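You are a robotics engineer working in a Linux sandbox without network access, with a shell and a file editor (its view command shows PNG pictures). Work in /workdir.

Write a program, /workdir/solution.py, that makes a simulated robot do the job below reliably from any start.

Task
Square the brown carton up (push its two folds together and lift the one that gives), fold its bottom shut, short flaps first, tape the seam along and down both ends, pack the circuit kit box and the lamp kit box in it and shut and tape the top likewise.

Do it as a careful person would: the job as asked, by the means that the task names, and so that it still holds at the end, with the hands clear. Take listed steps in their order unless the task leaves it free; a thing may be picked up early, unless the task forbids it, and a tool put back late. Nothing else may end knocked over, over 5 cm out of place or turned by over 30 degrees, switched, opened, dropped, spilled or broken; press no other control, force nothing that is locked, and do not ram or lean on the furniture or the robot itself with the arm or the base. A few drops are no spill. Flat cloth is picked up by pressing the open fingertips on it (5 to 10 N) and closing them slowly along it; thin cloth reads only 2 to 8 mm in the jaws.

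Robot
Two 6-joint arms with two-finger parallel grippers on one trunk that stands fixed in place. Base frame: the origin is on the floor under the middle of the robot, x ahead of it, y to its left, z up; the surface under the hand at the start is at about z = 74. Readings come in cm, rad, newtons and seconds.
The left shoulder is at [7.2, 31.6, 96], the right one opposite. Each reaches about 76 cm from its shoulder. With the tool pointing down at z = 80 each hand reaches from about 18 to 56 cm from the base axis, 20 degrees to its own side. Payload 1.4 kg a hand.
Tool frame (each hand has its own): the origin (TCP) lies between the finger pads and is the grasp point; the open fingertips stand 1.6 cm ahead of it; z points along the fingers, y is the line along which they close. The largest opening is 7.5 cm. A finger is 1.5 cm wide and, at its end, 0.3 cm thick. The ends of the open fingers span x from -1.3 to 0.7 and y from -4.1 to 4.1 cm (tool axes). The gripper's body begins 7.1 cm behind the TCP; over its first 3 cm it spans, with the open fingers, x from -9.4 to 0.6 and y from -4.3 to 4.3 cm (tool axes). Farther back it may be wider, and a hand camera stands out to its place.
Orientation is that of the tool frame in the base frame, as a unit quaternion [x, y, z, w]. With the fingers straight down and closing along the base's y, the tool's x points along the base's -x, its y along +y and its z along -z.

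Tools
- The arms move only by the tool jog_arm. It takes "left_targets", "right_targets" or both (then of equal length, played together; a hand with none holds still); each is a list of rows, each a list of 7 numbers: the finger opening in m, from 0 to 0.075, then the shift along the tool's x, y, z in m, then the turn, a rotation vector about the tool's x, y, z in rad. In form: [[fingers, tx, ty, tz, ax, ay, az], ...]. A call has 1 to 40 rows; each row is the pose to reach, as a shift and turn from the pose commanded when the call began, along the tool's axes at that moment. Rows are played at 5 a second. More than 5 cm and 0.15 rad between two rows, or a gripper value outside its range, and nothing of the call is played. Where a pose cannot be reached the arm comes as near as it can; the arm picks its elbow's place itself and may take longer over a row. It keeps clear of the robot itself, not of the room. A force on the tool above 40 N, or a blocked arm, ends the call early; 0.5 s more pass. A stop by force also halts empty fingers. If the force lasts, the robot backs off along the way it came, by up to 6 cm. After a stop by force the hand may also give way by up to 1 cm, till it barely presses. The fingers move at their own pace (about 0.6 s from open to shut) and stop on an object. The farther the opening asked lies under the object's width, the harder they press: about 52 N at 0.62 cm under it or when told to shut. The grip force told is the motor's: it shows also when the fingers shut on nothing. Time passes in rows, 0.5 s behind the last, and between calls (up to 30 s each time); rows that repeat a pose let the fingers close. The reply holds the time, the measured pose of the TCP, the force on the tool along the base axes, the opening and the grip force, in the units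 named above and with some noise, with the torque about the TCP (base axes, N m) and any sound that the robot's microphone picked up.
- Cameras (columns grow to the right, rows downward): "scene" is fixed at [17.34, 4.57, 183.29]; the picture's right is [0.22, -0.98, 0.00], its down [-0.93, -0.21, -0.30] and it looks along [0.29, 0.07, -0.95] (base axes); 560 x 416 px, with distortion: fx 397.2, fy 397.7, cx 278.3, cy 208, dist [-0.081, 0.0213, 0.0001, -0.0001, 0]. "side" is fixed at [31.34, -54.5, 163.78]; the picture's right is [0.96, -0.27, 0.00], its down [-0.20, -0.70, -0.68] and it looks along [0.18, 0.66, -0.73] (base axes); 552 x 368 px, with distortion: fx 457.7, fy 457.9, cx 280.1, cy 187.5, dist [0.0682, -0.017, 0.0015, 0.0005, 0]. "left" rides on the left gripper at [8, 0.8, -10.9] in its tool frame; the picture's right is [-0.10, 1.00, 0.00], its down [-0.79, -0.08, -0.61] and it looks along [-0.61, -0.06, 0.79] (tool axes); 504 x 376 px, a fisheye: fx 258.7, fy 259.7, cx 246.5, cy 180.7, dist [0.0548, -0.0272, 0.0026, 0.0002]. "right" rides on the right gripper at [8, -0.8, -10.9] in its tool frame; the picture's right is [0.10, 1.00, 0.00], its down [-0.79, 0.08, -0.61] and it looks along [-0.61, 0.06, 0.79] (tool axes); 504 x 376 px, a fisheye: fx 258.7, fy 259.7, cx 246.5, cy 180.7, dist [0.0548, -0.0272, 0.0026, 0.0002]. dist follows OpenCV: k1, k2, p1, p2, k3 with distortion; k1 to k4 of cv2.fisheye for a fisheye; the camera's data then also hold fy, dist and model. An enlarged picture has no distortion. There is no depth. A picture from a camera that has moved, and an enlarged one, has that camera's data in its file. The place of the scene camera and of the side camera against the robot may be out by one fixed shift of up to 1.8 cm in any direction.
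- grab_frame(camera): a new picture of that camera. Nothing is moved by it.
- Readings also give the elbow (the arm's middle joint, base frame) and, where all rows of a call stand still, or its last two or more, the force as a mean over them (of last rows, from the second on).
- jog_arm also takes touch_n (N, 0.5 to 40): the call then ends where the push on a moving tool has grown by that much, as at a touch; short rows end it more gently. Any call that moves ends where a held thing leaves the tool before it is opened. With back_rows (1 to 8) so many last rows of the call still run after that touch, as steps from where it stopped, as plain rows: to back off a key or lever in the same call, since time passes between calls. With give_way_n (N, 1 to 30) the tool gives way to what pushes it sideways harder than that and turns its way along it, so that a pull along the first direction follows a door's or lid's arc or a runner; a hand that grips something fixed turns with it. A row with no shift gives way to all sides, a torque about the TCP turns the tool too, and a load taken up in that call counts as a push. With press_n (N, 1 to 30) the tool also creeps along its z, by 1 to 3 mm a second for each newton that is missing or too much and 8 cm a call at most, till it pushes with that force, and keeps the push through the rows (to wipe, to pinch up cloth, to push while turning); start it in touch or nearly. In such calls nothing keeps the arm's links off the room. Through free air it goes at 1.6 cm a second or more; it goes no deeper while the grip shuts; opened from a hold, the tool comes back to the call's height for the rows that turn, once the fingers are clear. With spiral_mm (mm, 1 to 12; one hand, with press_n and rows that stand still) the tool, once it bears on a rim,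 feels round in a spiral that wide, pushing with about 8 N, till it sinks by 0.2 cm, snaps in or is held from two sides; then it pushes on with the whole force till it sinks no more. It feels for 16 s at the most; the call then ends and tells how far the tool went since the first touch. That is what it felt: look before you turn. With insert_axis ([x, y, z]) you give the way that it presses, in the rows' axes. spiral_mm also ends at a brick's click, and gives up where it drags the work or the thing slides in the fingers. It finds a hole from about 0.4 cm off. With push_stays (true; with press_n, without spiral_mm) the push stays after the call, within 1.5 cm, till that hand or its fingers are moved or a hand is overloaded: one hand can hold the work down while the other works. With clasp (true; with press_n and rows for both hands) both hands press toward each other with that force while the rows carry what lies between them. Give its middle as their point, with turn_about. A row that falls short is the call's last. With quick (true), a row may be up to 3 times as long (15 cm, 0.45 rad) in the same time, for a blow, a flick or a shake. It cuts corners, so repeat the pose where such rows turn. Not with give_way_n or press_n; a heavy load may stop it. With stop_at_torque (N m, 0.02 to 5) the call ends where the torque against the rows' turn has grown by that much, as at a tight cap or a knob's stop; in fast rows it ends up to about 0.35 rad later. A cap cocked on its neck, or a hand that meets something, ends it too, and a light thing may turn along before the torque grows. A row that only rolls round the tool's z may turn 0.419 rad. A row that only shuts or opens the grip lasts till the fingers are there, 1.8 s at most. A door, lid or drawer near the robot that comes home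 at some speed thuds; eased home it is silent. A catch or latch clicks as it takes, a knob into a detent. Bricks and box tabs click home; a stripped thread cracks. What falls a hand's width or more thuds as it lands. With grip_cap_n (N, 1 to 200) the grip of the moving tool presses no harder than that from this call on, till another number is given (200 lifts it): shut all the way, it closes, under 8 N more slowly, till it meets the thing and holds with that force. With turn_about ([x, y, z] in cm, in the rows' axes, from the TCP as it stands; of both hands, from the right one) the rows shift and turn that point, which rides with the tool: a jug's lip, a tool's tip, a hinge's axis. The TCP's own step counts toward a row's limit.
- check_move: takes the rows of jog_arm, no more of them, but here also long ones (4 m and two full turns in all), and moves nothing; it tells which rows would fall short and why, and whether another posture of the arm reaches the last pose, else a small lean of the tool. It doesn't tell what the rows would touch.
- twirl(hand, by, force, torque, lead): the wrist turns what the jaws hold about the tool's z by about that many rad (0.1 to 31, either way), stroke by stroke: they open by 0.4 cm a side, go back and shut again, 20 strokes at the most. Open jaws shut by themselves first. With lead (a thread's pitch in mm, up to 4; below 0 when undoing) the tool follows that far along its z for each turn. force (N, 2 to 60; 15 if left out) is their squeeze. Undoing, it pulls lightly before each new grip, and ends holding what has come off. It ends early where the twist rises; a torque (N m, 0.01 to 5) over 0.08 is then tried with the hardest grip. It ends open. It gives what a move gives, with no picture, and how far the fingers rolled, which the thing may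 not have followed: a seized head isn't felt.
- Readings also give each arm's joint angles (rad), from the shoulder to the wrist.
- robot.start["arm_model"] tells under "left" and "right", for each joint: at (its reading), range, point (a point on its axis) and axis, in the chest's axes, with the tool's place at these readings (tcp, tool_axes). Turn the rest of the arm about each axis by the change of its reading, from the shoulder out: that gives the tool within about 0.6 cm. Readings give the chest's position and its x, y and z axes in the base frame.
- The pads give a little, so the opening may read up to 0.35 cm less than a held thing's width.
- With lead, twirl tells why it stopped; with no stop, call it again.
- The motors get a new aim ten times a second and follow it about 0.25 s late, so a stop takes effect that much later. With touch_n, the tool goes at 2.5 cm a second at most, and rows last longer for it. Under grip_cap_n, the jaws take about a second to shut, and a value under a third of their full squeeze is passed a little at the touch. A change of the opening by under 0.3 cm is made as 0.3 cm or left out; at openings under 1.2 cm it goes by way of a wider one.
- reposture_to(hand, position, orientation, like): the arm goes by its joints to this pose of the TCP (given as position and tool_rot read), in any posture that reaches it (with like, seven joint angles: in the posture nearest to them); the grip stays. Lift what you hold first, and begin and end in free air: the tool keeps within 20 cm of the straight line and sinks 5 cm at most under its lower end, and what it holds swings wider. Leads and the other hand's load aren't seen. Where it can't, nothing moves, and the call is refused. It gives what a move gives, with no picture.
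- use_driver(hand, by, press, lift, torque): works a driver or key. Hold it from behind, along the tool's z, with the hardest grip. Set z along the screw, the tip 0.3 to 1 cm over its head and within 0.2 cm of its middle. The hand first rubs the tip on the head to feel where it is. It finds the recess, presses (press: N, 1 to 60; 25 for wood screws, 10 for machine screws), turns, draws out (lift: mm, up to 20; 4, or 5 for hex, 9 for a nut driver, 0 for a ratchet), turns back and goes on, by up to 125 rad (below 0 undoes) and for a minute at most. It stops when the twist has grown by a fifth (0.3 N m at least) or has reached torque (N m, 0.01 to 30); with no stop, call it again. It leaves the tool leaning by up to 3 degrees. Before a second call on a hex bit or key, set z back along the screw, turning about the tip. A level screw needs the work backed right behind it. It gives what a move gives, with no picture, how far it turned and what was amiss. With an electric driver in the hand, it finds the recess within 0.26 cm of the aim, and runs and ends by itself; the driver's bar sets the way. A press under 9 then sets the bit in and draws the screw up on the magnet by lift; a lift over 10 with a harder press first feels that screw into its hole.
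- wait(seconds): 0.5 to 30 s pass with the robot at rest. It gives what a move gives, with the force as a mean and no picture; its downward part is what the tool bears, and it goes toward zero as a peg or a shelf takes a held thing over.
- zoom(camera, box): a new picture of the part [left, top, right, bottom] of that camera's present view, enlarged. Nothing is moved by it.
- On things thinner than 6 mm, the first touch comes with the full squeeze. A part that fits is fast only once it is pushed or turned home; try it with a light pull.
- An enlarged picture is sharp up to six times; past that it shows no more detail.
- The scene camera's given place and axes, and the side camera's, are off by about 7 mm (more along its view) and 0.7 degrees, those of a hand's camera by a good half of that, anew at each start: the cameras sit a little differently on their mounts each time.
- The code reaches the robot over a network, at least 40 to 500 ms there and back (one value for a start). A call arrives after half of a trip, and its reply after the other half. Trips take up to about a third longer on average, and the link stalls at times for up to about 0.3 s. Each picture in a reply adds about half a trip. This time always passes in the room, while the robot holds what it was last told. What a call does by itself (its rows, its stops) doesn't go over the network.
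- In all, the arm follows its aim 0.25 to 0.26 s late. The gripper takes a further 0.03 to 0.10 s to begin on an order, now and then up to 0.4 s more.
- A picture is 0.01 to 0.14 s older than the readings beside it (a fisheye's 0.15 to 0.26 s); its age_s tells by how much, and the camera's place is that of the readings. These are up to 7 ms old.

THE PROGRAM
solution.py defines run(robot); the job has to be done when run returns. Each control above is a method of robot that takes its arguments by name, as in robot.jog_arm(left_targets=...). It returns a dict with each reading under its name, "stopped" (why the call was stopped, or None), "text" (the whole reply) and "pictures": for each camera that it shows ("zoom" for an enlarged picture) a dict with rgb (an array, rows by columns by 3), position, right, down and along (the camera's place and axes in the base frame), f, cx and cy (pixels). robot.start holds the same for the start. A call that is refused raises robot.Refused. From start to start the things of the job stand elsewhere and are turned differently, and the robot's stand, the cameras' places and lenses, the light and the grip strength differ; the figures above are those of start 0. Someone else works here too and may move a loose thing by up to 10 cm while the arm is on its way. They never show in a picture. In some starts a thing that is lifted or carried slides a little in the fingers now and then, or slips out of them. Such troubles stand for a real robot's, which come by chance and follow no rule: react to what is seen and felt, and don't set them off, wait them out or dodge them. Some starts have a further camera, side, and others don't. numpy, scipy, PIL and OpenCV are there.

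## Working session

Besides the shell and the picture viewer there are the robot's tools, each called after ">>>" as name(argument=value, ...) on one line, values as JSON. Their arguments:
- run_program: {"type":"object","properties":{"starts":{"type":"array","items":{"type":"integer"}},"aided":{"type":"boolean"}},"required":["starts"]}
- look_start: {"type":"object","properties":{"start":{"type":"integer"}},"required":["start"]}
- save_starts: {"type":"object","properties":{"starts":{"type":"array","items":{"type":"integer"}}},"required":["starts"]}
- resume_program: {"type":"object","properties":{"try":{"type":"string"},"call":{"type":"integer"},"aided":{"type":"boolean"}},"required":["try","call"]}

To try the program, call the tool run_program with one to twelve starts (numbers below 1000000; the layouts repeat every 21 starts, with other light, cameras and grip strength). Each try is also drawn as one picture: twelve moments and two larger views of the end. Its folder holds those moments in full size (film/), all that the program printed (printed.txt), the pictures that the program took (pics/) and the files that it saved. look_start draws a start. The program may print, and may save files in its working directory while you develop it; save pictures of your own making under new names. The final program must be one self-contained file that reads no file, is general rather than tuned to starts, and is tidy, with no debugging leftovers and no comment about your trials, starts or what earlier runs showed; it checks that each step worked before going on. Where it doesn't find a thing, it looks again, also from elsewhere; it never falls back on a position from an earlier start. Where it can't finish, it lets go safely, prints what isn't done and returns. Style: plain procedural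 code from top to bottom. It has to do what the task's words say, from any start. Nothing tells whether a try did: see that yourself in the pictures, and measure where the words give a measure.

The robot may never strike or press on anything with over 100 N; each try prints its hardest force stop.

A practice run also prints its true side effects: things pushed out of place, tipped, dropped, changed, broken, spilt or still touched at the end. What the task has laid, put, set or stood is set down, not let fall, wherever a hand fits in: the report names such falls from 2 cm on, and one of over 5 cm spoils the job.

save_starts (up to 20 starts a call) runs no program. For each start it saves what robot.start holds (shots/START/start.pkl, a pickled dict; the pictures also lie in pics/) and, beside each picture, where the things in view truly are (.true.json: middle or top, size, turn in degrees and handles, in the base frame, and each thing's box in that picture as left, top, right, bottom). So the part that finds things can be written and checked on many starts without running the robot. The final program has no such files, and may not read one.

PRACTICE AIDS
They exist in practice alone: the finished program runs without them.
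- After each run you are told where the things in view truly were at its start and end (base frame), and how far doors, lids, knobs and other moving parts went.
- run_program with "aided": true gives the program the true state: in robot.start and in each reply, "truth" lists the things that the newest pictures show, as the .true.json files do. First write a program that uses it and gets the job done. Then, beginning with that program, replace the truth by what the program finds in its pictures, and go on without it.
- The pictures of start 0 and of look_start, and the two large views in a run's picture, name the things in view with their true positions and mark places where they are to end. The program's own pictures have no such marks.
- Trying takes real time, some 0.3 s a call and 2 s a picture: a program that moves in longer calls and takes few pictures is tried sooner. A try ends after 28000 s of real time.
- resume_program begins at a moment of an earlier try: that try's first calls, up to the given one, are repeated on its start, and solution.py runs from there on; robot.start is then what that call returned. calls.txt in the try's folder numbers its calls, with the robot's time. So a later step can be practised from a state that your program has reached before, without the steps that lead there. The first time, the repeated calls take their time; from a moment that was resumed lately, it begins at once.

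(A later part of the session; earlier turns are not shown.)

```bash
cd /workdir && cat src/kits.py src/square.py
```

```text
# ---------------------------------------------------------------- kit boxes

KITS = ("circuit kit box", "lamp kit box")


def expect(condition, trouble):
    if not condition:
        raise Stuck(trouble)


def confirm(name, hand):
    """Look at a thing from a hand that hovers over it; tell whether it is still where it was."""
    pictures = (look_at(name), look(hand))
    for loose in (1, 5):
        seen = [locate([picture], SHAPES[name], PLACE[name], loose) for picture in pictures]
        print("  confirm", name, *(None if place is None else f1(place - PLACE[name], 2) for place in seen)) #D
        seen = [place for place in seen if place is not None]
        if seen:
            if (np.abs(seen - PLACE[name]) > [2, 2, 10]).any():
                break
            PLACE[name] = seen[-1] if loose == 1 else PLACE[name]
            return True
    return False


def take(hand, name, grasp, opening, width, squeeze):
    """Close a hand on a thing that lies on the table; tell whether it is held."""
    STATE.update(busy=name, width=width) #D
    travel(**{hand: (raised(hand, placed(*PLACE[name]) @ grasp, 7), opening)})
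    if not confirm(name, hand):
        return False
    T = placed(*PLACE[name]) @ grasp
    move(**{hand: raised(hand, T, 5.5)}, step=1, hold=1, learn=[hand])
    stopped = move(**{hand: T}, step=0.8, hold=1, touch_n=22)
    if not stopped:
        settle(hand, rounds=1, within=0.3)
        move(**{hand: (T, 0)}, hold=6, grip_cap_n=squeeze)
        show("gripped", [hand]) #D
        if abs(ARM[hand]["gap"] - width) < 0.6:
            ARM[hand]["held"] = {"name": name, "grasp": grasp, "opening": opening}
            return True
        move(**{hand: (T, opening)}, hold=3)
    move(**{hand: raised(hand, T, 7)}, step=1.5, fresh=True, grip_cap_n=200)
    return False


def let_go(hand, opening, rise=7):
    T = ARM[hand]["aim"]
    ARM[hand].update(load=(0.0, np.zeros(3)), held=None)
    move(**{hand: T})
    move(**{hand: (T, opening)}, hold=3)
    move(**{hand: raised(hand, T, rise)}, step=1.5, fresh=True, grip_cap_n=200)
    STATE.update(busy=None, width=0) #D


def put_back(hand, place=None):
    """Set down what a hand holds at a place, or else where it was taken from."""
    held = ARM[hand]["held"]
    place = PLACE[held["name"]] if place is None else place
    P = placed(*place) @ held["grasp"]
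    move(**{hand: swing(hand, ARM[hand]["aim"], raised(hand, P, 14)) + [frame(2.5 * UP) @ P]}, hold=1, fresh=True)
    settle(hand, rounds=2)
    move(**{hand: frame(-0.2 * UP) @ P}, step=0.5, hold=1)
    let_go(hand, held["opening"], 12)
    PLACE[held["name"]] = place


def after_drop(hand):
    """Take a hand that has lost its load up and away, without closing it on anything."""
    print("DROPPED", S["n"], f1(ARM[hand]["pose"][:3, 3])) #D
    move(**{hand: (raised(hand, ARM[hand]["aim"], 8), 6)}, step=1.5, fresh=True, grip_cap_n=200)
    STATE.update(busy=None, width=0) #D
    park(hand)


def kit_grasp(flip, pitch, along):
    return frame([0, 0, 0], rot("z", flip)) @ frame([along, 0, 3.9 + max(0, 38 - pitch) / 8], tool(0, pitch))


def take_kit(hand, name, grasp):
    """Grip a kit box, gently enough not to crush it; tell whether it is held."""
    if take(hand, name, grasp, 7.3, 4.7, 30):
        ARM[hand]["load"] = (2.0, inv(grasp)[:3, 3])
    return bool(ARM[hand].get("held"))


def kit_rim(T):
    return rim(T @ frame(3 * UP), 8, 2.4)


def kit_way(name, place, hand, grasp):
    """A kit box's straight way to a place, and the least height at which it and the hand pass over everything."""
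    way = [placed(*(PLACE[name] + s * (place - PLACE[name]))) for s in np.linspace(0, 1, 9)]
    others = obstacles(name)
    for height in (2.5, 8.5, 20):
        over = [frame(height * UP) @ T for T in way]
        if min(distance(rim(T, 8, 2.4), others) for T in over) > 1.2 and min(clear(hand, T @ grasp, 5, others) for T in over[1:-1]) > 1:
            break
    return way, height


def relay(name, hand, unfit):
    """The best grasp and new place by which one hand can set a kit box down elsewhere, and how good they are."""
    A, others = placed(*PLACE[name]), obstacles(name)
    grasps = [((90 - pitch) / 15 + abs(along) / 2, kit_grasp(flip, pitch, along))
              for flip in (0, 180) for pitch in (85, 70, 55, 45, 35, 28) for along in (0, -3, -5.5, -7)]
    grasp, easy = choose(grasps, lambda g, least: ease(hand, [A @ g, frame(3 * UP) @ A @ g], 7.5, others, least))
    if easy < 0:
        return -np.inf, hand, grasp, None

    def score(place, least):
        B, least = placed(*place), max(least, -150)
        fits = min(5 * room(kit_rim(B)), 4 * distance(kit_rim(B), others) - 4)
        if fits > max(least, 0):
            fits = min(fits, ease(hand, [B @ grasp], 7.5, others, max(least, 0)))
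        if fits <= max(least, 0):
            return -np.inf
        fits -= unfit(place)
        return fits - (kit_way(name, place, hand, grasp)[1] / 5) ** 2 if fits > least else fits

    turned = place_of(A @ frame([0, 0, 0], grasp[:3, :3] @ TOOL0.T))[2]
    options = []
    for x, y in itertools.product(range(30, 72, 3), range(-60, 62, 3)):
        outward = np.degrees(np.arctan2(y - BASE[hand][1], x - BASE[hand][0]))
        for turn in ((outward + off - turned + 180) % 360 - 180 for off in (0, -25, 25, -50, 50)):
            options.append((np.hypot(*(A[:2, 3] - [x, y])) / 8 + abs(turn) / 90, np.array([x, y, PLACE[name][2] + turn])))
    place, fits = choose(options, score)
    return fits + min(easy, 6), hand, grasp, place


def shift_kit(name, unfit):
    """Carry a kit box low over the table, to the place that unfit(place) finds least fault with."""
    find(name)
    fits, hand, grasp, place = max((relay(name, hand, unfit) for hand in HANDS), key=lambda plan: plan[0])
    expect(place is not None, f"the {name} cannot be moved")
    print("shift", name, hand, f1(PLACE[name]), "->", f1(place), "margin", round(fits), "h", kit_way(name, place, hand, grasp)[1], "p", round(np.degrees(np.arcsin(-grasp[2, 2])))) #D
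    if take_kit(hand, name, grasp):
        way, height = kit_way(name, place, hand, grasp)
        try:
            move(**{hand: [raised(hand, T @ grasp, height) for T in way] + [raised(hand, way[-1] @ grasp, 1.2)]}, step=2, hold=1, fresh=True)
            show("carried", [hand]) #D
            move(**{hand: raised(hand, way[-1] @ grasp, -0.1)}, step=0.5, hold=1, learn=[hand])
            let_go(hand, 7.3)
            PLACE[name] = place
        except Dropped:
            after_drop(hand)
    park(hand)
    find(name)


# ---------------------------------------------------------------- squaring up

OUTER_PAD = np.array([0.6, -3.75, 1.6])
SIGN = {"left": -1, "right": 1}


def on_sheet(C, hand, spot, height, press=0.0):
    """Shut fingertips on a spot of the flat carton, the hand on its side so that they do not slip."""
    point = at(C, [*spot[:2], height])
    heading = np.degrees(np.arctan2(*(point - BASE[hand])[1::-1]))
    return tip(point, tool(heading + spot[2], 48, 90 * SIGN[hand])), 0, -press * UP


def backstop(C, x, height, push=0.0):
    """The left fingertips by the left fold."""
    return C @ tip([x, -2, height], tool(35, 48, -90), (-0.9, 0, 1.6)), 0, push * C[:3, 0]


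def cage(C, x, height, tilt, push=0.0, press=0.0):
    """The open right hand with one pad by the right fold and the other fingertip over the back wall."""
    return C @ tip([x, -2, height], rot("y", tilt) @ tool(90, 65), OUTER_PAD), 7.5, C[:3, :3] @ [-push, 0, -press], OUTER_PAD


def opened(C, angle, push=0.0, press=0.0):
    a = np.radians(angle)
    return cage(C, 3.2 + 15 * np.cos(a) + 0.3 * np.sin(a), 15 * np.sin(a) - 0.8, 15, push, press)


def backstop_poses(C):
    return [backstop(C, x, h)[0] for x, h in ((-18, 0.4), (-21, 1.5), (-26, 9))]


def in_the_way(box, place):
    """By how much a box is too near the flat carton's way to a place, or the left hand there."""
    now, C = placed(*PLACE["carton"]), placed(*place)
    free = min(clear("left", T, 0, [box]) for T in backstop_poses(C))
    if sum(apart(now, C)) > 0.01:
        free = min([free] + [distance(rim(blend(now, C, s), 18.4, 12.7), [box]) + 1 for s in (0.5, 1)])
    return max(0, 1.5 - free)


def squaring_place():
    """Where the flat carton is best squared up: where it lies, unless a place nearby is much better."""
    now = PLACE["carton"]
    near = [name for name in KITS if min(np.linalg.norm(PLACE[name][:2] - BASE[hand][:2]) for hand in HANDS) < 62]
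    fixed = obstacles("carton", *near)

    def score(place, least):
        C = placed(*place)
        fits = min(5 * room(rim(C @ frame([0, 3.5, 0]), 18.4, 9.2)) + 5, 5 * distance(rim(C, 18.4, 12.7), fixed) + 3)
        if fits > least:
            fits = min(fits, ease("left", backstop_poses(C), 0, fixed, least))
        if fits > least:
            fits = min(fits, ease("right", [cage(C, 20, 1, 10)[0], opened(C, 90)[0], opened(C, 135)[0]], 7.5, fixed, least))
        for out in (0, 6):
            if fits > least:
                fits = min(fits, out + ease("right", [frame(-out * C[:3, 1]) @ C @ LYING @ FIRST_PINCH], 4, fixed, least - out))
        return fits - 1.5 * sum(in_the_way(bounds(name), place) > 0.5 for name in near if fits > least)

    options = [(3 + np.hypot(x - now[0], y - now[1]) / 8 + abs(yaw - now[2]) / 30, (x, y, yaw))
               for x in range(42, 59, 2) for y in range(-26, 12, 2) for yaw in range(-135, -65, 7)]
    place, fits = choose([(0, tuple(now))] + options, score)
    print("square at", f1(now), "->", f1(place), "margin", round(fits)) #D
    return np.array(place, float)


def make_room(place):
    """Set aside the kit boxes that are in the way of the carton and of the left hand."""
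    for _ in range(6):
        names = [name for name in KITS if in_the_way(bounds(name), place) > 0.7]
        if not names:
            return
        name = max(names, key=lambda name: np.linalg.norm(PLACE[name][:2] - place[:2]))
        shift_kit(name, lambda spot: 8 * in_the_way(bounds(name, spot), place))
    raise Stuck("the kit boxes could not be set aside")


def drag(place):
    """Slide the flat carton to a place under the fingertips."""
    A, B, others = placed(*PLACE["carton"]), placed(*place), obstacles("carton")
    way, easy = [blend(A, B, s) for s in (0, 0.5, 1)], {}
    for hand in HANDS:
        for spot in itertools.product((-14, -8, 0, 8, 14), (-9, -3, 3, 9), (0, -20, 20)):
            easy[hand, spot] = ease(hand, [on_sheet(T, hand, spot, 0.8)[0] for T in way], 0, others, 0)

    def score(spots, least):
        worst = min(easy[key] for key in zip(HANDS, spots))
        for T in way:
            if worst > least:
                worst = min(worst, 5 * hand_gap(*(on_sheet(T, *key, 0.8)[0] for key in zip(HANDS, spots))) - 18)
        return worst

    pairs = itertools.product(*([spot for h, spot in easy if h == hand] for hand in HANDS))
    spots, worst = choose([(60 / np.hypot(a[0] - b[0], a[1] - b[1]) + abs(a[2] + 1j * b[2]) / 20 + np.hypot(a[0] + b[0], a[1] + b[1]) / 20, (a, b))
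                           for a, b in pairs if b[0] - a[0] > 7], score)
    print("drag", spots, "margin", round(worst)) #D

    def both(T, *how):
        return {hand: on_sheet(T, hand, spot, *how) for hand, spot in zip(HANDS, spots)}

    travel(**{hand: point[:2] for hand, point in both(A, 5).items()})
    if not unmoved():
        return
    move(**both(A, 1.5), step=1, hold=1)
    move(**both(A, 0.8, 10), step=0.5, hold=2, learn=HANDS)
    for s in np.linspace(0, 1, 3 + int(np.dot(apart(A, B), [1, 15]) / 5))[1:]:
        move(**both(blend(A, B, s), 0.8, 10), step=1, hold=1, learn=HANDS)
    settle(*HANDS, rounds=2)
    move(**both(B, 6), step=1, fresh=True)
    PLACE["carton"] = place
    park(*HANDS)


def open_up(C, height):
    """Push the folds together and lift the right one."""
    def span():
        return np.linalg.norm(at(ARM["left"]["pose"], [-0.9, 0, 1.6]) - at(ARM["right"]["pose"], OUTER_PAD))

    def tell(tag): print(S["n"], tag, 'L', f1(at(inv(C)@ARM['left']['pose'],[-.9,0,1.6]),2), 'R', f1(at(inv(C)@ARM['right']['pose'],OUTER_PAD),2), 'd', round(span(),2), 'F', f1(ARM['left']['force']@C[:3,:3],0), f1(ARM['right']['force']@C[:3,:3],0)) #D
    move(left=backstop(C, -19.5, 0.7), right=cage(C, 19.5, 1.2, 10), step=1, hold=1)
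    move(left=backstop(C, -18.8, 0.35), right=cage(C, 18.8, height, 10), step=0.5, hold=1, learn=HANDS)
    settle(*HANDS, within=0.08)
    tell("near") #D
    move(left=backstop(C, -18.4, 0.35, 6), right=cage(C, 18.4, height, 10, 6), step=0.3, hold=2)
    tell("touch") #D
    move(left=backstop(C, -18.4, 0.35, 18), right=cage(C, 18.4, height, 10, 18), step=0.4, hold=2)
    tell("squeeze"); snap() #D
    move(left=backstop(C, -18.4, 0.35, 25), right=cage(C, 18.1, 3.5, 10, 25, 2), step=0.4, hold=2)
    tell("lift"); snap() #D
    move(left=backstop(C, -18.4, 0.35, 25), right=cage(C, 16.9, 7, 10, 25, 4), step=0.4, hold=2)
    tell("lift"); snap() #D


def lean_over(C, start, seconds):
    """Press the walls on beyond upright and keep them there a while, so that they spring back to square."""
    def tell(tag): print(S["n"], tag, 'L', f1(at(inv(C)@ARM['left']['pose'],[-.9,0,1.6]),2), 'R', f1(at(inv(C)@ARM['right']['pose'],OUTER_PAD),2), 'F', f1(ARM['left']['force']@C[:3,:3],0), f1(ARM['right']['force']@C[:3,:3],0)) #D
    for angle, push in ((45, 13), (62, 8), (78, 5)):
        if angle > start + 8:
            move(left=backstop(C, -18.4, 0.35, push), right=[opened(C, a, push, 3) for a in (angle - 8, angle)], step=0.8, hold=1)
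            tell(angle); snap() #D
    move(left=backstop(C, -18.4, 0.35, 4), right=opened(C, 88, 4, 16), step=0.6, hold=1)
    tell(88); snap() #D
    away = backstop(C, -26, 9)[0]
    move(left=[backstop(C, -21, 1.5), away] + swing("left", away, aside("left", raised("left", away, 9), 25), 3), fresh=True)
    tell("left"); snap() #D
    for angle, rows in ((112, 2), (135, int(5 * seconds))):
        move(right=[opened(C, a, 4, 12) for a in (angle - 11, angle)], step=0.8, hold=rows)
        tell(angle); snap() #D
    move(right=[frame(0.04 * (135 - a) * UP) @ opened(C, a)[0] for a in (125, 110, 95, 85)], step=0.6, fresh=True)
    move(right=shifted("right", 5 * UP + 3 * C[:3, 0]))
    snap("end") #D


def take_hold(C, angle):
    """Bring both hands to the half-opened carton."""
    travel(left=backstop(C, -21, 3)[:2], right=(frame(4 * UP + 2 * C[:3, 0]) @ opened(C, angle)[0], 7.5))
    move(left=backstop(C, -19.5, 0.7), right=frame(UP + C[:3, 0]) @ opened(C, angle)[0], step=1, hold=1, learn=HANDS)
    move(left=backstop(C, -18.6, 0.35), right=opened(C, angle), step=0.5, hold=1, learn=HANDS)


def tube(angle):
    """The opened carton lying on its front wall, with its end walls at an angle to it."""
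    lean = 15.2 * np.array([np.cos(np.radians(angle)), 0, np.sin(np.radians(angle))])
    corners = np.array([[-11.1, 0, 0.1], [11.1, 0, 0.1], [11.1, 0, 0.1] + lean, [-11.1, 0, 0.1] + lean])
    depth = np.array([0, 12.6, 0])
    return {"card": np.array([[p - depth, q - depth, q + depth, p + depth] for p, q in zip(corners, np.roll(corners, 1, axis=0))])}


def wall_angle():
    """Look at the carton that lies on its front wall, and tell how far it is open; 0 if it lies flat."""
    if DRY: S["opens"] = S.get("opens", 0) + 1; PLACE["carton"], SHAPES["carton"] = PLACE["carton"], tube(88); return [60, 88][S["opens"] > 1 or not os.environ.get("TWICE")] #D
    picture = look("scene", placed(*PLACE["carton"], 7)[:3, 3], 30)
    fits = [fit([picture], lambda v: moved(tube(v[3]), v[:3]), [*PLACE["carton"], angle], [3, 3, 10, 15]) for angle in (90, 65, 40, 20)]
    values, doubt, share = max(fits, key=lambda f: f[2] * (f[1][:2].max() < 1.2))
    print("tube", f1(values), f1(doubt, 2), round(share, 2)) #D
    if share < 0.6 or values[3] < 12:
        return 0
    PLACE["carton"], SHAPES["carton"] = values[:3], tube(values[3])
    return values[3]


LYING = frame([-7.45, 0, 7.65])
FLAP_PINCH = frame([4, -9.5, 7.65], tool(135, 0, -90))
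FIRST_PINCH = frame([4, -9.5, 7.65], rot("x", -20) @ tool(135, 0, -90))
UPENDED = frame(12.55 * UP, rot("x", -90))


def stand_up():
    """Take the lying carton by its uppermost bottom flap and stand it bottom up."""
    STATE["top"] = 17.8
    place, _ = folding_place(lambda place, least: ease("right", [placed(*place) @ UPENDED @ FLAP_PINCH @ frame([0, 0, back]) for back in (0, -5)], 3, [], least))
    C = placed(*PLACE["carton"], 7.65)
    P = C @ FIRST_PINCH
    back = frame(0.8 * UP - 6 * C[:3, 1]) @ P
    travel(right=(back, 4))
    move(right=P, step=1.5, hold=1, learn=HANDS)
    show("at flap", "r") #D
    move(right=[(frame(2 * UP) @ P, 1.5), (frame(6 * UP) @ P, 0)], step=0.8, hold=2)
    show("pinch", "r"); snap() #D
    expect(0.12 < ARM["right"]["gap"] < 0.8 or DRY, "the flap was not caught")
    A, B = ARM["right"]["aim"] @ inv(FLAP_PINCH), placed(*place) @ UPENDED
    move(right=[frame((4 * np.sin(np.pi * s) ** 0.5 + 1.5 * s) * UP) @ blend(A, B, s) @ FLAP_PINCH for s in np.linspace(0.05, 0.999, 12)], hold=1, fresh=True)
    settle("right", rounds=2)
    show("turned", "r"); snap() #D
    move(right=B @ FLAP_PINCH, step=0.5, hold=1)
    move(right=(B @ FLAP_PINCH, 3), hold=2)
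    move(right=B @ FLAP_PINCH @ frame([0, 0, -9]))
    PLACE["carton"] = np.array(place, float)
    set_carton(17.8, 0, 0, 0)
```

```bash
cd /workdir && cat src/fold.py src/tape.py
```

```text
# ---------------------------------------------------------------- folding flaps
# These poses are written in the frame W of the carton's upper face: x runs along the seam toward the right hand's end,
# y toward the long flap that is folded first. Flap angles count from upright.

def standing(top, short, first, second):
    """The standing carton with its upper flaps at these angles."""
    faces = list(block([-11.2, -7.7, 0], [11.2, 7.7, top]))
    for turn, angle, hinge, half in ((0, first, 7.6, 11), (180, second, 7.6, 11), (90, short, 11, 7.3), (270, short, 11, 7.3)):
        flap = frame(top * UP, rot("z", turn)) @ frame([0, hinge, 0], rot("x", angle))
        faces.append(at(flap, [[-half, 0, 0], [half, 0, 0], [half, 0, 7.4], [-half, 0, 7.4]]))
    return {"card": np.array(faces)}


def set_carton(top, *flaps):
    STATE["top"], SHAPES["carton"] = top, standing(top, *flaps)


def deck(place=None):
    return placed(*(PLACE["carton"] if place is None else place), STATE["top"])


def see_flaps(short, *guesses):
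    """Look at the standing carton, whose long flaps should be near one of these pairs of angles; gives their angles."""
    set_carton(STATE["top"], short, *guesses[0])
    if DRY: return guesses[0] #D
    for _ in range(2):
        picture = look("scene", deck()[:3, 3] - 3 * UP, 26)
        fits = [fit([picture], lambda v: moved(standing(STATE["top"], short, *v[3:]), v[:3]), [*PLACE["carton"], *guess], [3, 3, 10, 10, 10]) for guess in guesses]
        values, doubt, share = max(fits, key=lambda f: f[2])
        print("flaps", f1(values), f1(doubt, 2), round(share, 2)); parts() #D
        if share > 0.5 and (doubt[:3] < [0.3, 0.3, 1.5]).all():
            PLACE["carton"] = values[:3]
            set_carton(STATE["top"], short, *np.clip(values[3:], 0, 90))
            break
        find("carton")
    return values[3:]


def on_arc(angle, radius, off):
    """How far inward and up from a flap's hinge a point is that lies so far out along the flap and off its outer face."""
    a = np.radians(angle)
    return radius * np.sin(a) - off * np.cos(a), radius * np.cos(a) + off * np.sin(a)


def on_short(W, hand, angle):
    """Shut fingertips on a short flap: aslant at first, so that they do not slip and let the walls skew, then along the seam."""
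    inward, up = on_arc(angle, 5.2, 0.4)
    slant = np.clip((85 - angle) / 40, 0, 1)
    R = tool(20 + 38 * slant, 46) if hand == "left" else tool(180 - 58 * slant, 60 - 14 * slant)
    return W @ tip([SIGN[hand] * (11 - inward), 0, up - 0.2], R, (0.3, 0, 1.6)), 0


def in_corner(W, s, h, roll, opening, off):
    """The right hand with one fingertip in the corner between the short flap and the first long flap, the other outside."""
    return W @ tip([s, 7.45 - off, h], rot("x", roll) @ tool(180, 60), (0.6, opening / 2 + 0.15, 1.6)), opening


def on_wall(W, out, h=-1.5):
    """The open left fingertips by the wall under the second long flap."""
    return W @ tip([3, -7.7 - out, h], tool(90, 25), (-1.0, 0, 1.6)), 7


def astride(W, angle, press=None, side=0.0):
    """The right hand with one fingertip on the first long flap and the other outside its wall."""
    inward, up = on_arc(angle, 5.3, 0.3)
    spot, a = np.array([0.6, 3.15, 1.6]), np.radians(angle)
    force = np.array([0, -np.cos(a), -np.sin(a)]) * (max(0, angle - 25) / 8 if press is None else press) + [0, -side, 0]
    return W @ tip([3, 7.6 - inward, up + 0.2], rot("x", -18) @ tool(180, 55), spot), 5.9, W[:3, :3] @ force, spot


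def poke(W, angle):
    """The left fingertips on the second long flap."""
    inward, up = on_arc(angle, 6 - angle / 150, 0.5)
    return W @ tip([3, inward - 7.6, up + 0.2], tool(109, 12 + 0.35 * max(angle, 0))), 0


def across(W, h, opening, press=0.0, s=3.5):
    """The left fingertips on both sides of the seam."""
    return W @ tip([s, 0, h], tool(165, 35), (0.6, 0, 1.6)), opening, -press * UP


def fold_short(farthest):
    """Fold both short flaps at once, and keep the left one down."""
    W = deck()
    travel(**{hand: (raised(hand, on_short(W, hand, -25)[0], 3), 0) for hand in HANDS})
    move(**{hand: on_short(W, hand, -20) for hand in HANDS}, hold=1, learn=HANDS)
    for angles in ((0, 15, 30, 45), (55, 65, 77, 90), np.linspace(100, farthest, 3)):
        move(**{hand: [on_short(W, hand, a) for a in angles] for hand in HANDS}, step=1, hold=1, learn=HANDS)
        show("short"); snap() #D
    move(left=[on_short(W, "left", a) for a in (100, 92)], right=[on_short(W, "right", 90), raised("right", on_short(W, "right", 70)[0], 7)], step=1.5)


def pinch_corner(W):
    """With the left short flap held down, press the right one down and tip the first long flap over both."""
    move(right=[in_corner(W, 9, 9, 30, 7.5, 1.3), in_corner(W, 7, 4, 30, 7.5, 1.3)], hold=1, fresh=True)
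    move(right=in_corner(W, 6, -0.6, 30, 7.5, 1.3), step=1, hold=1, learn=["right"])
    show("down"); snap() #D
    move(right=[in_corner(W, 6, *way) for way in ((-0.6, 38, 5.5, 0.8), (-0.6, 46, 3.5, 0.5), (-0.4, 48, 2, 0.4), (-0.2, 48, 1.3, 0.4), (0, 48, 0, 0.3))], turn=0.04, hold=3)
    show("pinched"); snap() #D
    T = raised("left", ARM["left"]["aim"] @ frame([0, 0, -8]), 0.5)
    move(left=[T] + swing("left", T, aside("left", raised("left", T, 4), 25), 4), fresh=True)


def swing_round(place):
    """Slide the carton, pinched at its corner, to a place, and let go of it there."""
    A, B = deck(), deck(place)
    move(right=[in_corner(blend(A, B, s), 6, 0, 48, 0, 0.3) for s in np.linspace(0, 1, 7)[1:]], step=2, turn=0.08, hold=1)
    move(right=in_corner(B, 6, 0, 54, 0, 0.3), turn=0.04, hold=1, learn=["right"])
    settle("right", rounds=2)
    show("swung", "r"); snap() #D
    move(right=[in_corner(B, 6, *way) for way in ((0, 40, 0, 0.3), (0.2, 28, 0, 0.3), (0.3, 26, 3, 1.2), (5, 26, 3.5, 3.5), (9, 26, 3.5, 5.5))], step=1.5, turn=0.08)
    PLACE["carton"] = np.array(place, float)


def fold_long():
    """Fold the first long flap against the left hand, then the second against the right hand."""
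    W = deck()
    travel(left=on_wall(W, 5, 0), right=(raised("right", astride(W, 0)[0], 5), 5.9))
    move(left=on_wall(W, 2), right=astride(W, 0), hold=1)
    move(left=on_wall(W, 0), right=astride(W, 15), step=1, hold=1, learn=HANDS)
    show("start"); snap() #D
    move(right=[astride(W, a) for a in (30, 45, 60, 75)] + [astride(W, 90, 12)], step=0.8, hold=1)
    show("A down"); snap() #D
    move(left=[on_wall(W, 3), poke(W, -25), poke(W, -10)], hold=1, fresh=True)
    for angle, side in ((10, 4), (25, 4), (40, 3), (55, 2), (70, 1), (88, 0)):
        move(left=poke(W, angle), right=astride(W, 90, 12, side), step=0.8, hold=1, learn=["left"])
        settle("left", rounds=1, within=0.3)
        show(f"B{angle}") #D
    snap() #D
    move(left=[poke(W, a) for a in (70, 50, 30)] + [frame(5 * UP - 4 * W[:3, 1]) @ poke(W, 30)[0]],
         right=[astride(W, a, 0) for a in (70, 50, 30)] + [frame(5 * UP + 8 * W[:3, 1]) @ astride(W, 30)[0]], step=1.5, hold=1, fresh=True)


# ---------------------------------------------------------------- taping

GUN = "tape gun"
GUN_PLANE = frame(2.9 * UP)
GUN_WEIGHT = 4.4


def gun_grasp(pitch):
    return frame([-19, 3.6, 0], tool(0, pitch))


def gun_at(W, s, h, lean):
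    """The gun with its roller at a place by the seam and its handle leaning toward the robot."""
    return W @ frame([s, 0, h], rot("y", lean) @ [[0, -1, 0], [0, 0, 1], [-1, 0, 0]])


def rolling(W, s, h, lean, along=0.0, up=0.0):
    return gun_at(W, s, h, lean) @ STATE["grasp"], None, W[:3, :3] @ [along, 0, up], inv(STATE["grasp"])[:3, 3]


def roller(W):
    return at(inv(W) @ ARM["right"]["pose"], inv(STATE["grasp"])[:3, 3])


def on_tape(W, h, press=0.0):
    """The left fingertips on the far half of the seam."""
    return W @ tip([-4, 0, h], tool(121, 42, -90)), 0, -press * UP


def gun_ease(W, pitch, least=-np.inf):
    """How easily the right hand, holding the gun at that pitch, takes it up and follows the seam."""
    grasp, worst = gun_grasp(pitch), 12.0
    for s, h, lean, push in ((-13.4, -4.2, 17, 0), (13.4, 1.5, 52, 0), (13, -2.5, 54, 0), (12.5, -5, 50, -10), (-12.5, -4.2, 17, 11)):
        T = gun_at(W, s, h, lean) @ grasp
        worst = min(worst, margin("right", T))
        if worst > least:
            sent = chain("right", reading_for("right", T)[0] + lead("right", T, push * W[:3, 0], inv(grasp)[:3, 3]))[2]
            worst = min(worst, margin("right", sent) + 3, 5 * clear("right", sent, 2.2, [(BEAM[0], BEAM[1] + 2)]) + 1)
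        if worst <= least:
            return worst
    return min(worst, ease("right", [placed(*PLACE[GUN], z) @ grasp for z in (2.9, 10)], 5, [], least) + 2)


def taping_place():
    """Where the carton is best shut and taped: the seam has to lie at the right reach and slant for the right arm."""
    others = obstacles("carton")

    def score(option, least):
        W = deck(option[:3])
        foot = placed(*option[:3], 2)
        worst = min(3 * room(rim(foot @ frame([-2, 0, 0]), 9.2, 5)), 4 * distance(rim(foot, 11.2, 7.7), others))
        if worst > least:
            worst = min(worst, gun_ease(W, option[3], least))
        if worst > least:
            worst = min(worst, 2 + ease("left", [on_wall(W, 0)[0], poke(W, -25)[0], poke(W, 88)[0], across(W, 7, 7)[0], across(W, 0, 5)[0], on_tape(W, 4)[0]], 3, others, least - 2))
        if worst > least:
            worst = min(worst, ease("right", [in_corner(W, 6, 0, 54, 0, 0.3)[0], astride(W, 0)[0], astride(W, 90)[0]], 3, others, least))
        return worst

    options = []
    for reach, bearing, slant, pitch in itertools.product(range(38, 47), range(4, 54, 4), range(-32, -7, 4), range(36, 73, 6)):
        x, y, _ = BASE["right"] + rot("z", bearing)[:, 0] * reach
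        options.append((abs(bearing - 30) / 16 + abs(reach - 41) / 4 + abs(slant + 20) / 16 + abs(pitch - 56) / 30, (x, y, bearing + slant - 180, pitch)))
    option, worst = choose(options, score)
    print("tape at", f1(option), "margin", round(worst, 1)) #D
    return np.array(option[:3]), worst


def gun_pitch():
    """The best pitch at which to hold the gun, and its ease."""
    return choose([(abs(pitch - 56) / 20, pitch) for pitch in range(33, 76, 3)], lambda pitch, least: gun_ease(deck(), pitch, least))


def hold_shut():
    """Bring the left fingertips down on both long flaps and press them flat."""
    W = deck()
    travel(left=across(W, 8, 7.5)[:2])
    move(left=across(W, 6, 7.5), hold=1, learn=["left"])
    move(left=[across(W, 3.8, 7.5), across(W, 2.2, 5.6, 8), across(W, 0.2, 4.8, 14)], step=0.8, hold=2)
    settle("left", rounds=1)
    show("held", "l") #D


def take_gun():
    for _ in range(4):
        find(GUN, ["right"])
        pitch, worst = gun_pitch()
        print("gun pitch", pitch, "margin", round(worst, 1)) #D
        STATE["grasp"] = gun_grasp(pitch)
        if take("right", GUN, GUN_PLANE @ STATE["grasp"], 5, 2.2, 200):
            STATE.setdefault("home", PLACE[GUN])
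            ARM["right"]["load"] = (GUN_WEIGHT, at(inv(STATE["grasp"]), [-11.5, 4.5, 0]))
            move(right=raised("right", ARM["right"]["aim"], 12), step=1.5, hold=1, fresh=True)
            return
    raise Stuck("the tape gun could not be taken up")


def roll_to(*way, learn=("right",)):
    return move(right=rolling(deck(), *way), step=0.5, turn=0.05, hold=1, learn=learn)


def track():
    """Follow the carton, which may slide a little under the hands."""
    place = locate([look_at("carton")], SHAPES["carton"], PLACE["carton"])
    print("  track", None if place is None else f1(place - PLACE["carton"])) #D
    if place is not None:
        PLACE["carton"] = place


def reach_past(*way):
    """Draw the roller on, against the pull of the tape, until it has come as far along the seam as it should."""
    for _ in range(4):
        roll_to(*way)
        track()
        if roller(deck())[0] > way[0] - 0.5:
            break


def stick(s, h, lean, up):
    """Press the roller on a wall, harder and harder, until the tape is heard to take; gives the push that did it."""
    heard = len(STATE["heard"])
    for push in -np.sign(s) * np.array([4, 7, 9, 11, 13]):
        roll_to(s, h, lean, push, up)
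        glook(f"press {push}") #D
        if "rip" in STATE["heard"][heard:]:
            break
    return np.sign(push) * np.clip(abs(push) + 2, 10, 13)


def tape():
    """Lay one strip up the far wall, along the seam and down the near wall, and cut it."""
    W = deck()
    R = W[:3, :3]
    above = rolling(W, -14.5, 3, 30)[0]
    beside = aside("right", above, -18)
    move(right=swing("right", ARM["right"]["aim"], beside) + swing("right", beside, above, 3) + [rolling(W, -14.5, -2, 22)], hold=1)
    move(left=(ARM["left"]["aim"], None, -33 * UP), right=rolling(W, -13.6, -4, 17), step=0.5, hold=1, learn=["right"])
    settle("right", rounds=2, within=0.3)
    glook("ready"); show("", "l") #D
    push = stick(-12.4, -4, 17, 0)
    for h, lean in ((-2.8, 18), (-1.6, 20), (-0.4, 23)):
        roll_to(-12.4, h, lean, push, 2, learn=())
        glook("up") #D
    track()
    roll_to(-12.4, 3, 25, learn=())
    glook("high") #D
    reach_past(-10.2, 2.6, 27)
    glook("over") #D
    roll_to(-9.8, 1.2, 28, 0, -10, learn=())
    glook("land") #D
    roll_to(-8, 1.2, 28, 0, -10)
    glook("press", "side") #D
    move(left=[shifted("left", R @ [2, -2, 3]), shifted("left", R @ [3, -14, 8])], fresh=True)
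    move(left=swing("left", ARM["left"]["aim"], frame(R @ [3, -16, 8]) @ on_tape(deck(), 0)[0], 3))
    for s, lean in ((-3, 36), (2, 42), (7, 45)):
        track()
        roll_to(s, 1.2, lean, 0, -10)
        glook("top") #D
    track()
    move(left=[on_tape(deck(), 4), on_tape(deck(), 1)], hold=1)
    move(left=on_tape(deck(), 0, 24), step=0.6, hold=1, learn=["left"])
    glook("held"); show("", "l") #D
    roll_to(10.3, 1.2, 48, 0, -8)
    glook("edge") #D
    reach_past(13.2, 1.2, 52)
    glook("corner") #D
    roll_to(13, -1, 54)
    roll_to(12.9, -2.5, 54)
    glook("corner") #D
    push = stick(12.4, -2.5, 54, -1)
    for h, lean in ((-3.8, 53), (-5, 50)):
        roll_to(12.4, h, lean, push, -2)
        glook("down") #D
    heard = len(STATE["heard"])
    for lean in (45, 40, 35, 30):
        roll_to(12.4, -5, lean, -8)
        glook("tilt") #D
        if "snap" in STATE["heard"][heard:]:
            break
    W = deck()
    above = rolling(W, 12, 5, 46)[0]
    move(right=[rolling(W, 14, -4, 42), rolling(W, 13.5, 2, 46), above], step=1, fresh=True)
    move(right=swing("right", above, aside("right", above, -25), 3))
    move(left=[shifted("left", 4 * UP), shifted("left", R @ [0, -14, 8])], fresh=True)


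def tape_seen(picture, line):
    """For each point of a line in the seam's plane, whether it is more orange there than the card to either side."""
    if DRY: return [1] #D

    def colours(offsets):
        points = at(deck(), [[(s, y, h) for y in offsets] for s, h in line])
        return cv2.remap(picture["chroma"], project(picture, points).astype(np.float32), None, cv2.INTER_LINEAR)

    card = np.median(colours(np.r_[-6:-4.4:0.25, 4.5:6.1:0.25]), axis=1)
    more = np.array([np.mean(colours(side * np.linspace(0.4, 1, 7)), axis=1) - card for side in (-1, 1)])
    print("  tape r", f1(more[..., 0].min(0), 2), "b", f1((-more[..., 1]).min(0), 2)) #D
    return ((more[..., 0] > 0.045) | (more[..., 1] < -0.18)).all(0)


def well_taped():
    """Look at the seam, and with the left hand at both end walls; tell whether the tape runs all along and down them."""
    park(*HANDS)
    see_flaps(90, (90, 90), (46, 46))
    if np.mean(tape_seen(look_at("carton"), [(s, 0) for s in np.linspace(-10, 10, 11)])) < 0.8:
        return False
    set_carton(STATE["top"], 90, 90, 90)
    seen = []
    for end, view in ((-1, frame([-16, -7, 4], tool(80, 20, 60))), (1, frame([16, -7, 3], tool(140, 40, -60)))):
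        travel(left=(raised("left", deck() @ view, 1), 0))
        seen.append(tape_seen(look("left"), [(11.2 * end, h) for h in (-1, -1.7, -2.4, -3.1, -3.8)]))
    park("left")
    return all(np.mean(part) > 0.79 for part in seen)
```

```bash
cd /workdir && cat src/pack.py src/steps.py; cat mk.sh lg.sh none.py s1.py
```

```text
# ---------------------------------------------------------------- moving the standing carton

def clasp(W, s, height, roll, out=0.0, force=0.0):
    """Both hands' fingertips on the long walls: at a small roll they hold the carton fast, at a large one it can swing."""
    return {hand: (W @ tip([s, k * (7.7 + out), height], tool(-125 * k, 30, roll * k)), 0, force * (0.07 * UP - k * W[:3, 1])) for hand, k in SIGN.items()}


def together(*stations):
    return {hand: [station[hand] for station in stations] for hand in HANDS}


def close_in(*spot):
    travel(**{hand: way[:2] for hand, way in clasp(*spot, 4).items()})
    move(**clasp(*spot, 1), hold=1, learn=HANDS)
    settle(*HANDS, rounds=1, within=0.3)
    move(**together(clasp(*spot), clasp(*spot, 0, 12)), step=0.6, hold=2)


def back_out(*spot):
    move(**together(clasp(*spot), clasp(*spot, 3)), step=0.6)
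    move(**{hand: raised(hand, way[0], 6) for hand, way in clasp(*spot, 7).items()}, fresh=True)


def turn_over():
    """Lift the carton between two fingertips under its middle, so that it swings over, and lay it on its bottom."""
    W = placed(*PLACE["carton"])
    close_in(W, -2.2, 9.6, 62)
    for s, height in ((-1.5, 12), (-1.5, 15), (-3, 18.5), (-11, 18.5), (-7, 15.5), (-3.5, 13), (-1, 10.5), (0, 8.8)):
        move(**clasp(W, s, height, 62, 0, 12), step=0.6, hold=1)
        if S.get("truth") and not DRY: b = S["truth"]["brown carton back wall"]; print(S["n"], "turn", f1(at(inv(W), cframe()[0])), f1(b["axis"], 2), *(f1(at(inv(W) @ ARM[h]["pose"], [-.3, 0, 1.6])) for h in HANDS)) #D
    move(**clasp(W, 0, 8.4, 62, 0, 12), step=0.6)
    back_out(W, 0, 8.4, 62)
    set_carton(10.7, 0, 0, 0)


def line_up():
    """Slide the carton back to a good place for taping, if it has drifted from there."""
    now = gun_pitch()[1]
    if now > 2.5:
        return
    place, best = taping_place()
    A, B, spot = placed(*PLACE["carton"]), placed(*place), (0, STATE["top"] - 4, 35)
    reach = min(ease(hand, [clasp(W, *spot, 4)[hand][0] for W in (A, B)], 0, obstacles("carton")) for hand in HANDS)
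    print("line up", f1(PLACE["carton"]), "margin", round(now), round(reach)) #D
    if best > now + 2 and reach > 0:
        close_in(A, *spot)
        for s in np.linspace(0, 1, 3 + int(np.dot(apart(A, B), [1, 15]) / 4))[1:]:
            move(**clasp(blend(A, B, s), *spot, 0, 12), step=0.6, hold=1)
        settle(*HANDS, rounds=2)
        back_out(B, *spot)
        PLACE["carton"] = place
        park(*HANDS)
        see_flaps(90, (90, 90), (46, 46))


def on_flap(W, side, pitch, h=3.5):
    """The right hand astride an upright long flap."""
    return W @ tip([4, 7.55 * side, h], tool(180, pitch))


def slide(place):
    """Pinch an upright long flap and slide the carton to a place."""
    A, B = deck(), deck(place)
    if sum(apart(A, B)) < 0.1:
        return
    grips = [(abs(pitch - 60) / 15, (side, pitch)) for side in (-1, 1) for pitch in (45, 60, 75)]
    grip, easy = choose(grips, lambda g, least: ease("right", [on_flap(W, *g, h) for W in (A, B) for h in (3.5, 9)], 4, [], least))
    print("slide", grip, "margin", round(easy)) #D
    travel(right=(on_flap(A, *grip, 10), 4.5))
    move(right=on_flap(A, *grip), step=1.5, hold=1, learn=["right"])
    move(right=(on_flap(A, *grip), 0), hold=3)
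    move(right=[on_flap(blend(A, B, s), *grip, 3.8) for s in np.linspace(0, 1, 7)[1:]], step=2, turn=0.08, hold=1)
    settle("right", rounds=2)
    move(right=[on_flap(B, *grip), (on_flap(B, *grip), 3)], hold=2)
    move(right=on_flap(B, *grip, 10), step=1.5)
    PLACE["carton"] = np.array(place, float)
    park("right")


# ---------------------------------------------------------------- packing

PITCHES = (88, 78, 68)


def in_carton(C, hand, pitch, across, height, tilt=0.0):
    """A hand that reaches into the open carton with its whole length inside the flaps."""
    k = SIGN[hand]
    return C @ frame([-k * (0.45 + 0.16 * (90 - pitch)), across, height + 4.3], rot("x", tilt) @ tool(90 + 90 * k, pitch))


def way_in(C, hand, pitch, side):
    """From over the flaps down to the floor of the carton, on one side of it."""
    lower = ((0.5, 12, 10), (0.5, 7, 3), (1.5, 3, 5), (3.6, 0.6, 10)) if side > 0 else ((-1, 12, 5), (-2.6, 8, -4), (-2.8, 4, -7), (-2.8, 0.5, -7))
    return [in_carton(C, hand, pitch, *way) for way in ((2, 19.7, 24), *lower)]


def packing_ease(C, hand, pitch, least=-np.inf):
    return ease(hand, [way_in(C, hand, pitch, side)[i] for i, side in ((0, 1), (1, -1), (2, -1))], 5, [], least)


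def packing_grasp(name, place, hands, least=-np.inf):
    """The best hand, pitch and grasp for taking a box from a place into the carton, and its ease."""
    A, others = placed(*place), obstacles(name)

    def grasp(pitch, flip):
        return kit_grasp(flip, pitch, 0.16 * (90 - pitch) - 0.5)

    def score(option, worst):
        hand, pitch, flip = option
        return min(hands[hand, pitch], ease(hand, [frame(z * UP) @ A @ grasp(pitch, flip) for z in (0, 5)], 7.5, others, max(worst, least)))

    (hand, pitch, flip), easy = choose([((90 - pitch) / 20, (hand, pitch, flip)) for hand, pitch in hands for flip in (0, 180)], score)
    return hand, pitch, grasp(pitch, flip), easy


def seen_inside(name):
    """The points at the height of a packed box's top, in the carton's frame, where that box's colour is seen."""
    if DRY: return np.zeros((300, 2)) #D
    grid = np.mgrid[-11:11:0.5, -7.5:7.5:0.5, 6.9:7].transpose(1, 2, 3, 0)[:, :, 0]
    colour, = SHAPES[name]
    found = grid[sample(look_at("carton"), colour, at(placed(*PLACE["carton"]), grid)) > 0.3][:, :2]
    print("  inside", name, len(found), f1(np.percentile(found, [3, 97], axis=0).T.ravel()) if len(found) else "") #D
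    return found


def put_in(hand, pitch, side):
    """Carry a box that is held over the flaps and set it down in the carton."""
    way = way_in(placed(*PLACE["carton"]), hand, pitch, side)
    high = raised(hand, ARM[hand]["aim"], 20)
    move(**{hand: [raised(hand, ARM[hand]["aim"], 8), high] + swing(hand, high, frame(UP) @ way[0], 6)}, step=2.5, turn=0.09, hold=1, fresh=True)
    move(**{hand: way[0]}, hold=1, learn=[hand])
    show("over", [hand]); snap() #D
    for T in way[1:]:
        move(**{hand: T}, step=1, turn=0.05, hold=1, learn=[hand])
        show("in", [hand]); snap() #D
    move(**{hand: frame(-0.5 * UP) @ way[-1]}, step=0.5, hold=1, learn=[hand])
    ARM[hand].update(load=(0.0, np.zeros(3)), held=None)
    STATE.update(busy=None, width=0) #D
    move(**{hand: (ARM[hand]["aim"], 6.2)}, hold=3)
    show("let go", [hand]); snap() #D
    move(**{hand: [way[-1] @ frame([0, 0, -5]), (way[1], 3), (way[0], 0)]}, step=1.5, fresh=True, grip_cap_n=200)
    park(hand)


def pack():
    for _ in range(12):
        left = [name for name in KITS if name not in STATE["packed"]]
        if not left:
            return
        see_flaps(0, (0, 0))
        C = placed(*PLACE["carton"])
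        hands = {(hand, pitch): packing_ease(C, hand, pitch) for hand in HANDS for pitch in PITCHES}
        hands = {key: easy for key, easy in hands.items() if easy > min(3, max(hands.values()) - 1)}
        for name in left:
            find(name)
        name = max(left, key=lambda name: packing_grasp(name, PLACE[name], hands)[3])
        hand, pitch, grasp, easy = packing_grasp(name, PLACE[name], hands)
        print("pack", name, hand, pitch, "margin", round(easy), [(h[0], p, round(e)) for (h, p), e in hands.items()]) #D
        if easy < min(2, max(hands.values()) - 1):
            shift_kit(name, lambda spot: max(0, min(8, max(hands.values())) - packing_grasp(name, spot, hands)[3]))
        elif take_kit(hand, name, grasp):
            try:
                put_in(hand, pitch, -1 if STATE["packed"] else 1)
            except Dropped:
                after_drop(hand)
            see_flaps(0, (0, 0))
            if len(seen_inside(name)) > 100:
                STATE["packed"].append(name)
                del PLACE[name]
    raise Stuck("the kit boxes could not be packed")


def standing_room(place, others):
    """How well the standing carton fits on the table at a place."""
    foot = rim(placed(*place, 2), 11.2, 7.7)
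    return min(2 * room(foot) + 10, 4 * distance(foot, others))


def folding_place(also=lambda place, least: 12):
    """Where the standing carton is best placed for its short flaps and for what else is to be done there, and how good that is."""
    others, now = obstacles("carton"), PLACE["carton"]

    def score(place, least):
        W, worst = deck(place), standing_room(place, others)
        for hand in HANDS:
            if worst > least:
                worst = min(worst, ease(hand, [on_short(W, hand, a)[0] for a in (-25, 90, 120)], 0, others, least))
        if worst > least:
            worst = min(worst, ease("right", [in_corner(W, 9, 9, 30, 7.5, 1.3)[0], in_corner(W, 6, 0, 48, 0, 0.3)[0]], 5, others, least))
        return min(worst, also(place, least)) if worst > least else worst

    options = [(4 + np.hypot(x - now[0], y - now[1]) / 10 + abs(yaw + 95) / 15, (x, y, yaw))
               for x in range(38, 53) for y in range(-22, 13, 2) for yaw in range(-125, -64, 10)]
    place, worst = choose([(0, tuple(now))] + options, score)
    print("fold at", f1(place), "margin", round(worst, 1)) #D
    return np.array(place, float), worst


def packing_place():
    """A place where the left hand can pack; failing that, one for the right hand that leaves room to hand boxes over."""
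    place, worst = folding_place(lambda place, least: packing_ease(placed(*place), "left", 78, least))
    if worst > 3:
        return place
    others = obstacles("carton")
    options = [(abs(y + 34) / 2 + abs(x - 44) / 4 + abs(yaw + 180) / 20, (x, y, yaw))
               for x in range(38, 53, 2) for y in range(-40, -10, 2) for yaw in range(-200, -149, 10)]
    return np.array(choose(options, lambda place, least: min(standing_room(place, others), packing_ease(placed(*place), "right", 78, least)))[0], float)


# ---------------------------------------------------------------- the job

def unmoved():
    """Look whether the carton is still where it was."""
    before = PLACE["carton"]
    find("carton")
    return (np.abs(PLACE["carton"] - before) < [1, 1, 4]).all()


def square_up():
    flat, angle = SHAPES["carton"], 0
    for height in (0.9, 0.9, 0.7, 1.1, 0.8, 1.0, 0.9):
        if angle:
            C = placed(*PLACE["carton"], 7.65) @ inv(LYING)
            take_hold(C, angle)
        else:
            SHAPES["carton"] = flat
            find("carton")
            place = squaring_place()
            make_room(place)
            if not unmoved():
                continue
            if np.abs(place - PLACE["carton"]).max() > 1:
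                drag(place)
                find("carton")
            C = placed(*PLACE["carton"])
            travel(left=backstop(C, -20, 3)[:2], right=cage(C, 20, 4, 10)[:2])
            if not unmoved():
                continue
            C = placed(*PLACE["carton"])
            open_up(C, height)
        lean_over(C, angle, 2.2)
        PLACE["carton"], SHAPES["carton"] = place_of(C @ LYING), tube(90)
        park(*HANDS)
        angle = wall_angle()
        if angle > 85:
            return
        if not angle:
            PLACE["carton"] = place_of(C)
    raise Stuck("the carton did not open")


def fold_shut(farthest):
    see_flaps(0, (0, 0))
    fold_short(farthest)
    pinch_corner(deck())
    expect(0.12 < ARM["right"]["gap"] < 0.8 or DRY, "the short flaps did not fold")
    swing_round(taping_place()[0] - [0, 0.5, 2])
    see_flaps(70, (27, 0))
    fold_long()
    expect(min(see_flaps(70, (46, 46))) > 25, "the long flaps did not fold")


def tape_shut():
    for _ in range(4):
        line_up()
        hold_shut()
        see_flaps(90, (90, 90))
        try:
            take_gun()
            tape()
            put_back("right", STATE["home"])
        except Dropped:
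            after_drop("right")
            move(left=raised("left", ARM["left"]["aim"], 8), step=1.5, fresh=True)
        if well_taped():
            return
    raise Stuck("the tape does not run all along the seam and down both ends")


def fill():
    turn_over()
    see_flaps(0, (0, 0))
    park("left")
    slide(packing_place())
    pack()
    slide(folding_place()[0])


def stand_clear():
    """Set down whatever is held, let go of the carton and take the hands away."""
    for hand, arm in ARM.items():
        if arm.get("held"):
            move(**{hand: raised(hand, arm["aim"], 10)}, step=1, fresh=True)
            put_back(hand)
        elif arm["grip"] < 2:
            move(**{hand: (arm["aim"], 2)}, hold=2)
    park(*HANDS)


def run(robot):
    steps = [("find the things", calibrate), ("square the carton up", square_up), ("stand it bottom up", stand_up),
             ("fold the bottom shut", lambda: fold_shut(135)), ("tape the bottom", tape_shut), ("pack the kit boxes", fill),
             ("fold the top shut", lambda: fold_shut(118)), ("tape the top", tape_shut)]
    begin(robot)
    steps = steps[S.get("step", 0):] #D
    try:
        while steps:
            S["step"] = 8 - len(steps); print(f"==== [{S['n']}] {steps[0][0]}") #D
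            steps[0][1]()
            steps.pop(0)
    except (Stuck, robot.Refused) as trouble:
        print(f"Stopped: {trouble}. Not done: {', '.join(name for name, _ in steps)}.")
        builtins.print(f"Stopped: {trouble}. Not done: {', '.join(name for name, _ in steps)}.") #D
        stand_clear()
#!/bin/bash
python3 - "$@" <<'P'
import sys,pickle,base64,os,numpy as np
a=sys.argv[1:]; res=None
if len(a)>1:
    with open(a[1]+'/states.pkl','rb') as f:
        while True:
            try: st=pickle.load(f)
            except EOFError: break
            if st['n']==int(a[2]): res=base64.b64encode(pickle.dumps(st)).decode()
    assert res
src=''.join(open('src/'+f).read() for f in open('src/ORDER').read().split())+open(a[0]).read()
st=a[1].split('start')[-1] if len(a)>1 else None
side=pickle.load(open(f'shots/{st}/start.pkl','rb'))['pictures'].get('side') if st and os.path.exists(f'shots/{st}') else None
src+=f'\nSIDE0={side and {k:np.array(v).tolist() for k,v in side.items() if k!="rgb"}!r}'
src+=f'\nRESUME={res!r}\n_run=run\ndef run(robot):\n    try: _run(robot)\n    finally: record()\n'
compile(src,'solution.py','exec'); open('solution.py','w').write(src)
P
st=${2##*start}; [ -z "$NODRY" ] && timeout 300 python3 dry.py ${st:-${ST:-2}} 2>&1 | tail -${DN:-25}
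true
#!/bin/bash
# compact log: lg.sh run [from-regex] [to-regex]
f=runs/$1/log.txt
grep -vE "^\[[0-9]+\] +c |^\[[0-9]+\] (up|high|over|land|press|top|edge|corner|down|tilt|ready|held|B[0-9]+|start|A down|in|short) |  track|^[0-9]+ (near|touch|squeeze|lift|45|62|78|88|left|112|135|turn) " $f | cut -c1-${W:-150}
import os
_src=''.join(open('/workdir/src/'+f).read() for f in open('/workdir/src/ORDER').read().split()); os.chdir('/tmp'); exec(_src)
import builtins; print=builtins.print
def states(d):
    out={}
    with open('/workdir/'+d+'/states.pkl','rb') as f:
        while True:
            try: st=pickle.load(f); out[st['n']]=st
            except EOFError: return out
def rechroma(pics):
    for p in pics:
        logs=np.log(cv2.GaussianBlur(p["rgb"].astype(np.float32), (0, 0), 1.0) + 4); p['chroma']=logs[..., ::2] - logs[..., 1:2]
def overlay(pics,parts,out='/workdir/v/a.jpg',cols=4,w=400):
    ims=[]
    for p in pics:
        im=np.clip(p['rgb'][...,::-1]*1.3,0,255).astype(np.uint8).copy()
        for c,f in parts:
            i,n,o,_=outline(p,c,f,10); xy=project(p,dots(f))[i]
            for a,b,d in zip(xy,n,o): cv2.line(im,tuple(a.astype(int)),tuple((a+b*d*4).astype(int)),(255,0,0),2); cv2.circle(im,tuple(a.astype(int)),2,(255,255,255),-1)
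        ims.append(cv2.resize(im,(w,w*3//4),interpolation=cv2.INTER_AREA))
    ims+= [ims[0]*0]*(-len(ims)%cols)
    cv2.imwrite(out,np.vstack([np.hstack(ims[i:i+cols]) for i in range(0,len(ims),cols)]))
def true_places(truth):
    c=truth['brown carton']; y=np.radians(c['yaw']); g=truth['red tape gun']
    return np.array([[c['centre'][0]+7.5*np.cos(y),c['centre'][1]+7.5*np.sin(y),c['yaw']]]+[(*truth[n]['centre'][:2],truth[n]['yaw']) for n in ('circuit kit box','lamp kit box')]+[[*at(placed(*g['centre'][:2],g['yaw']),[14.15,-5.2,0])[:2],g['yaw']]])
import json,glob
def restore(d,n):
    st=dict(states(d)[n])
    for k in KEPT: globals()[k].update(st.pop(k))
    S.update(st)
def pic(path):
    path='/workdir/'+path; shot=json.load(open(path[:-4]+'.json')); shot['rgb']=cv2.imread(path)[...,::-1].copy(); cam=path[:-4].split('_')[-1]
    global call; old=call; call=lambda name,**k:{'pictures':{cam:shot}}
    try: return _look('scene' if cam=='zoom' else cam)
    finally: call=old
def pics_of(d):
    L=[int(l.split()[0]) for l in open('/workdir/'+d+'/calls.txt') if 'grab_frame' in l or 'zoom' in l]
    fs=[f[9:] for f in sorted(glob.glob(f'/workdir/{d}/pics/*.png'),key=lambda f:int(f.split('/')[-1].split('_')[0])) if not f.split('/')[-1].startswith('000')]
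    return dict(zip(L[::-1],fs[::-1]))
```

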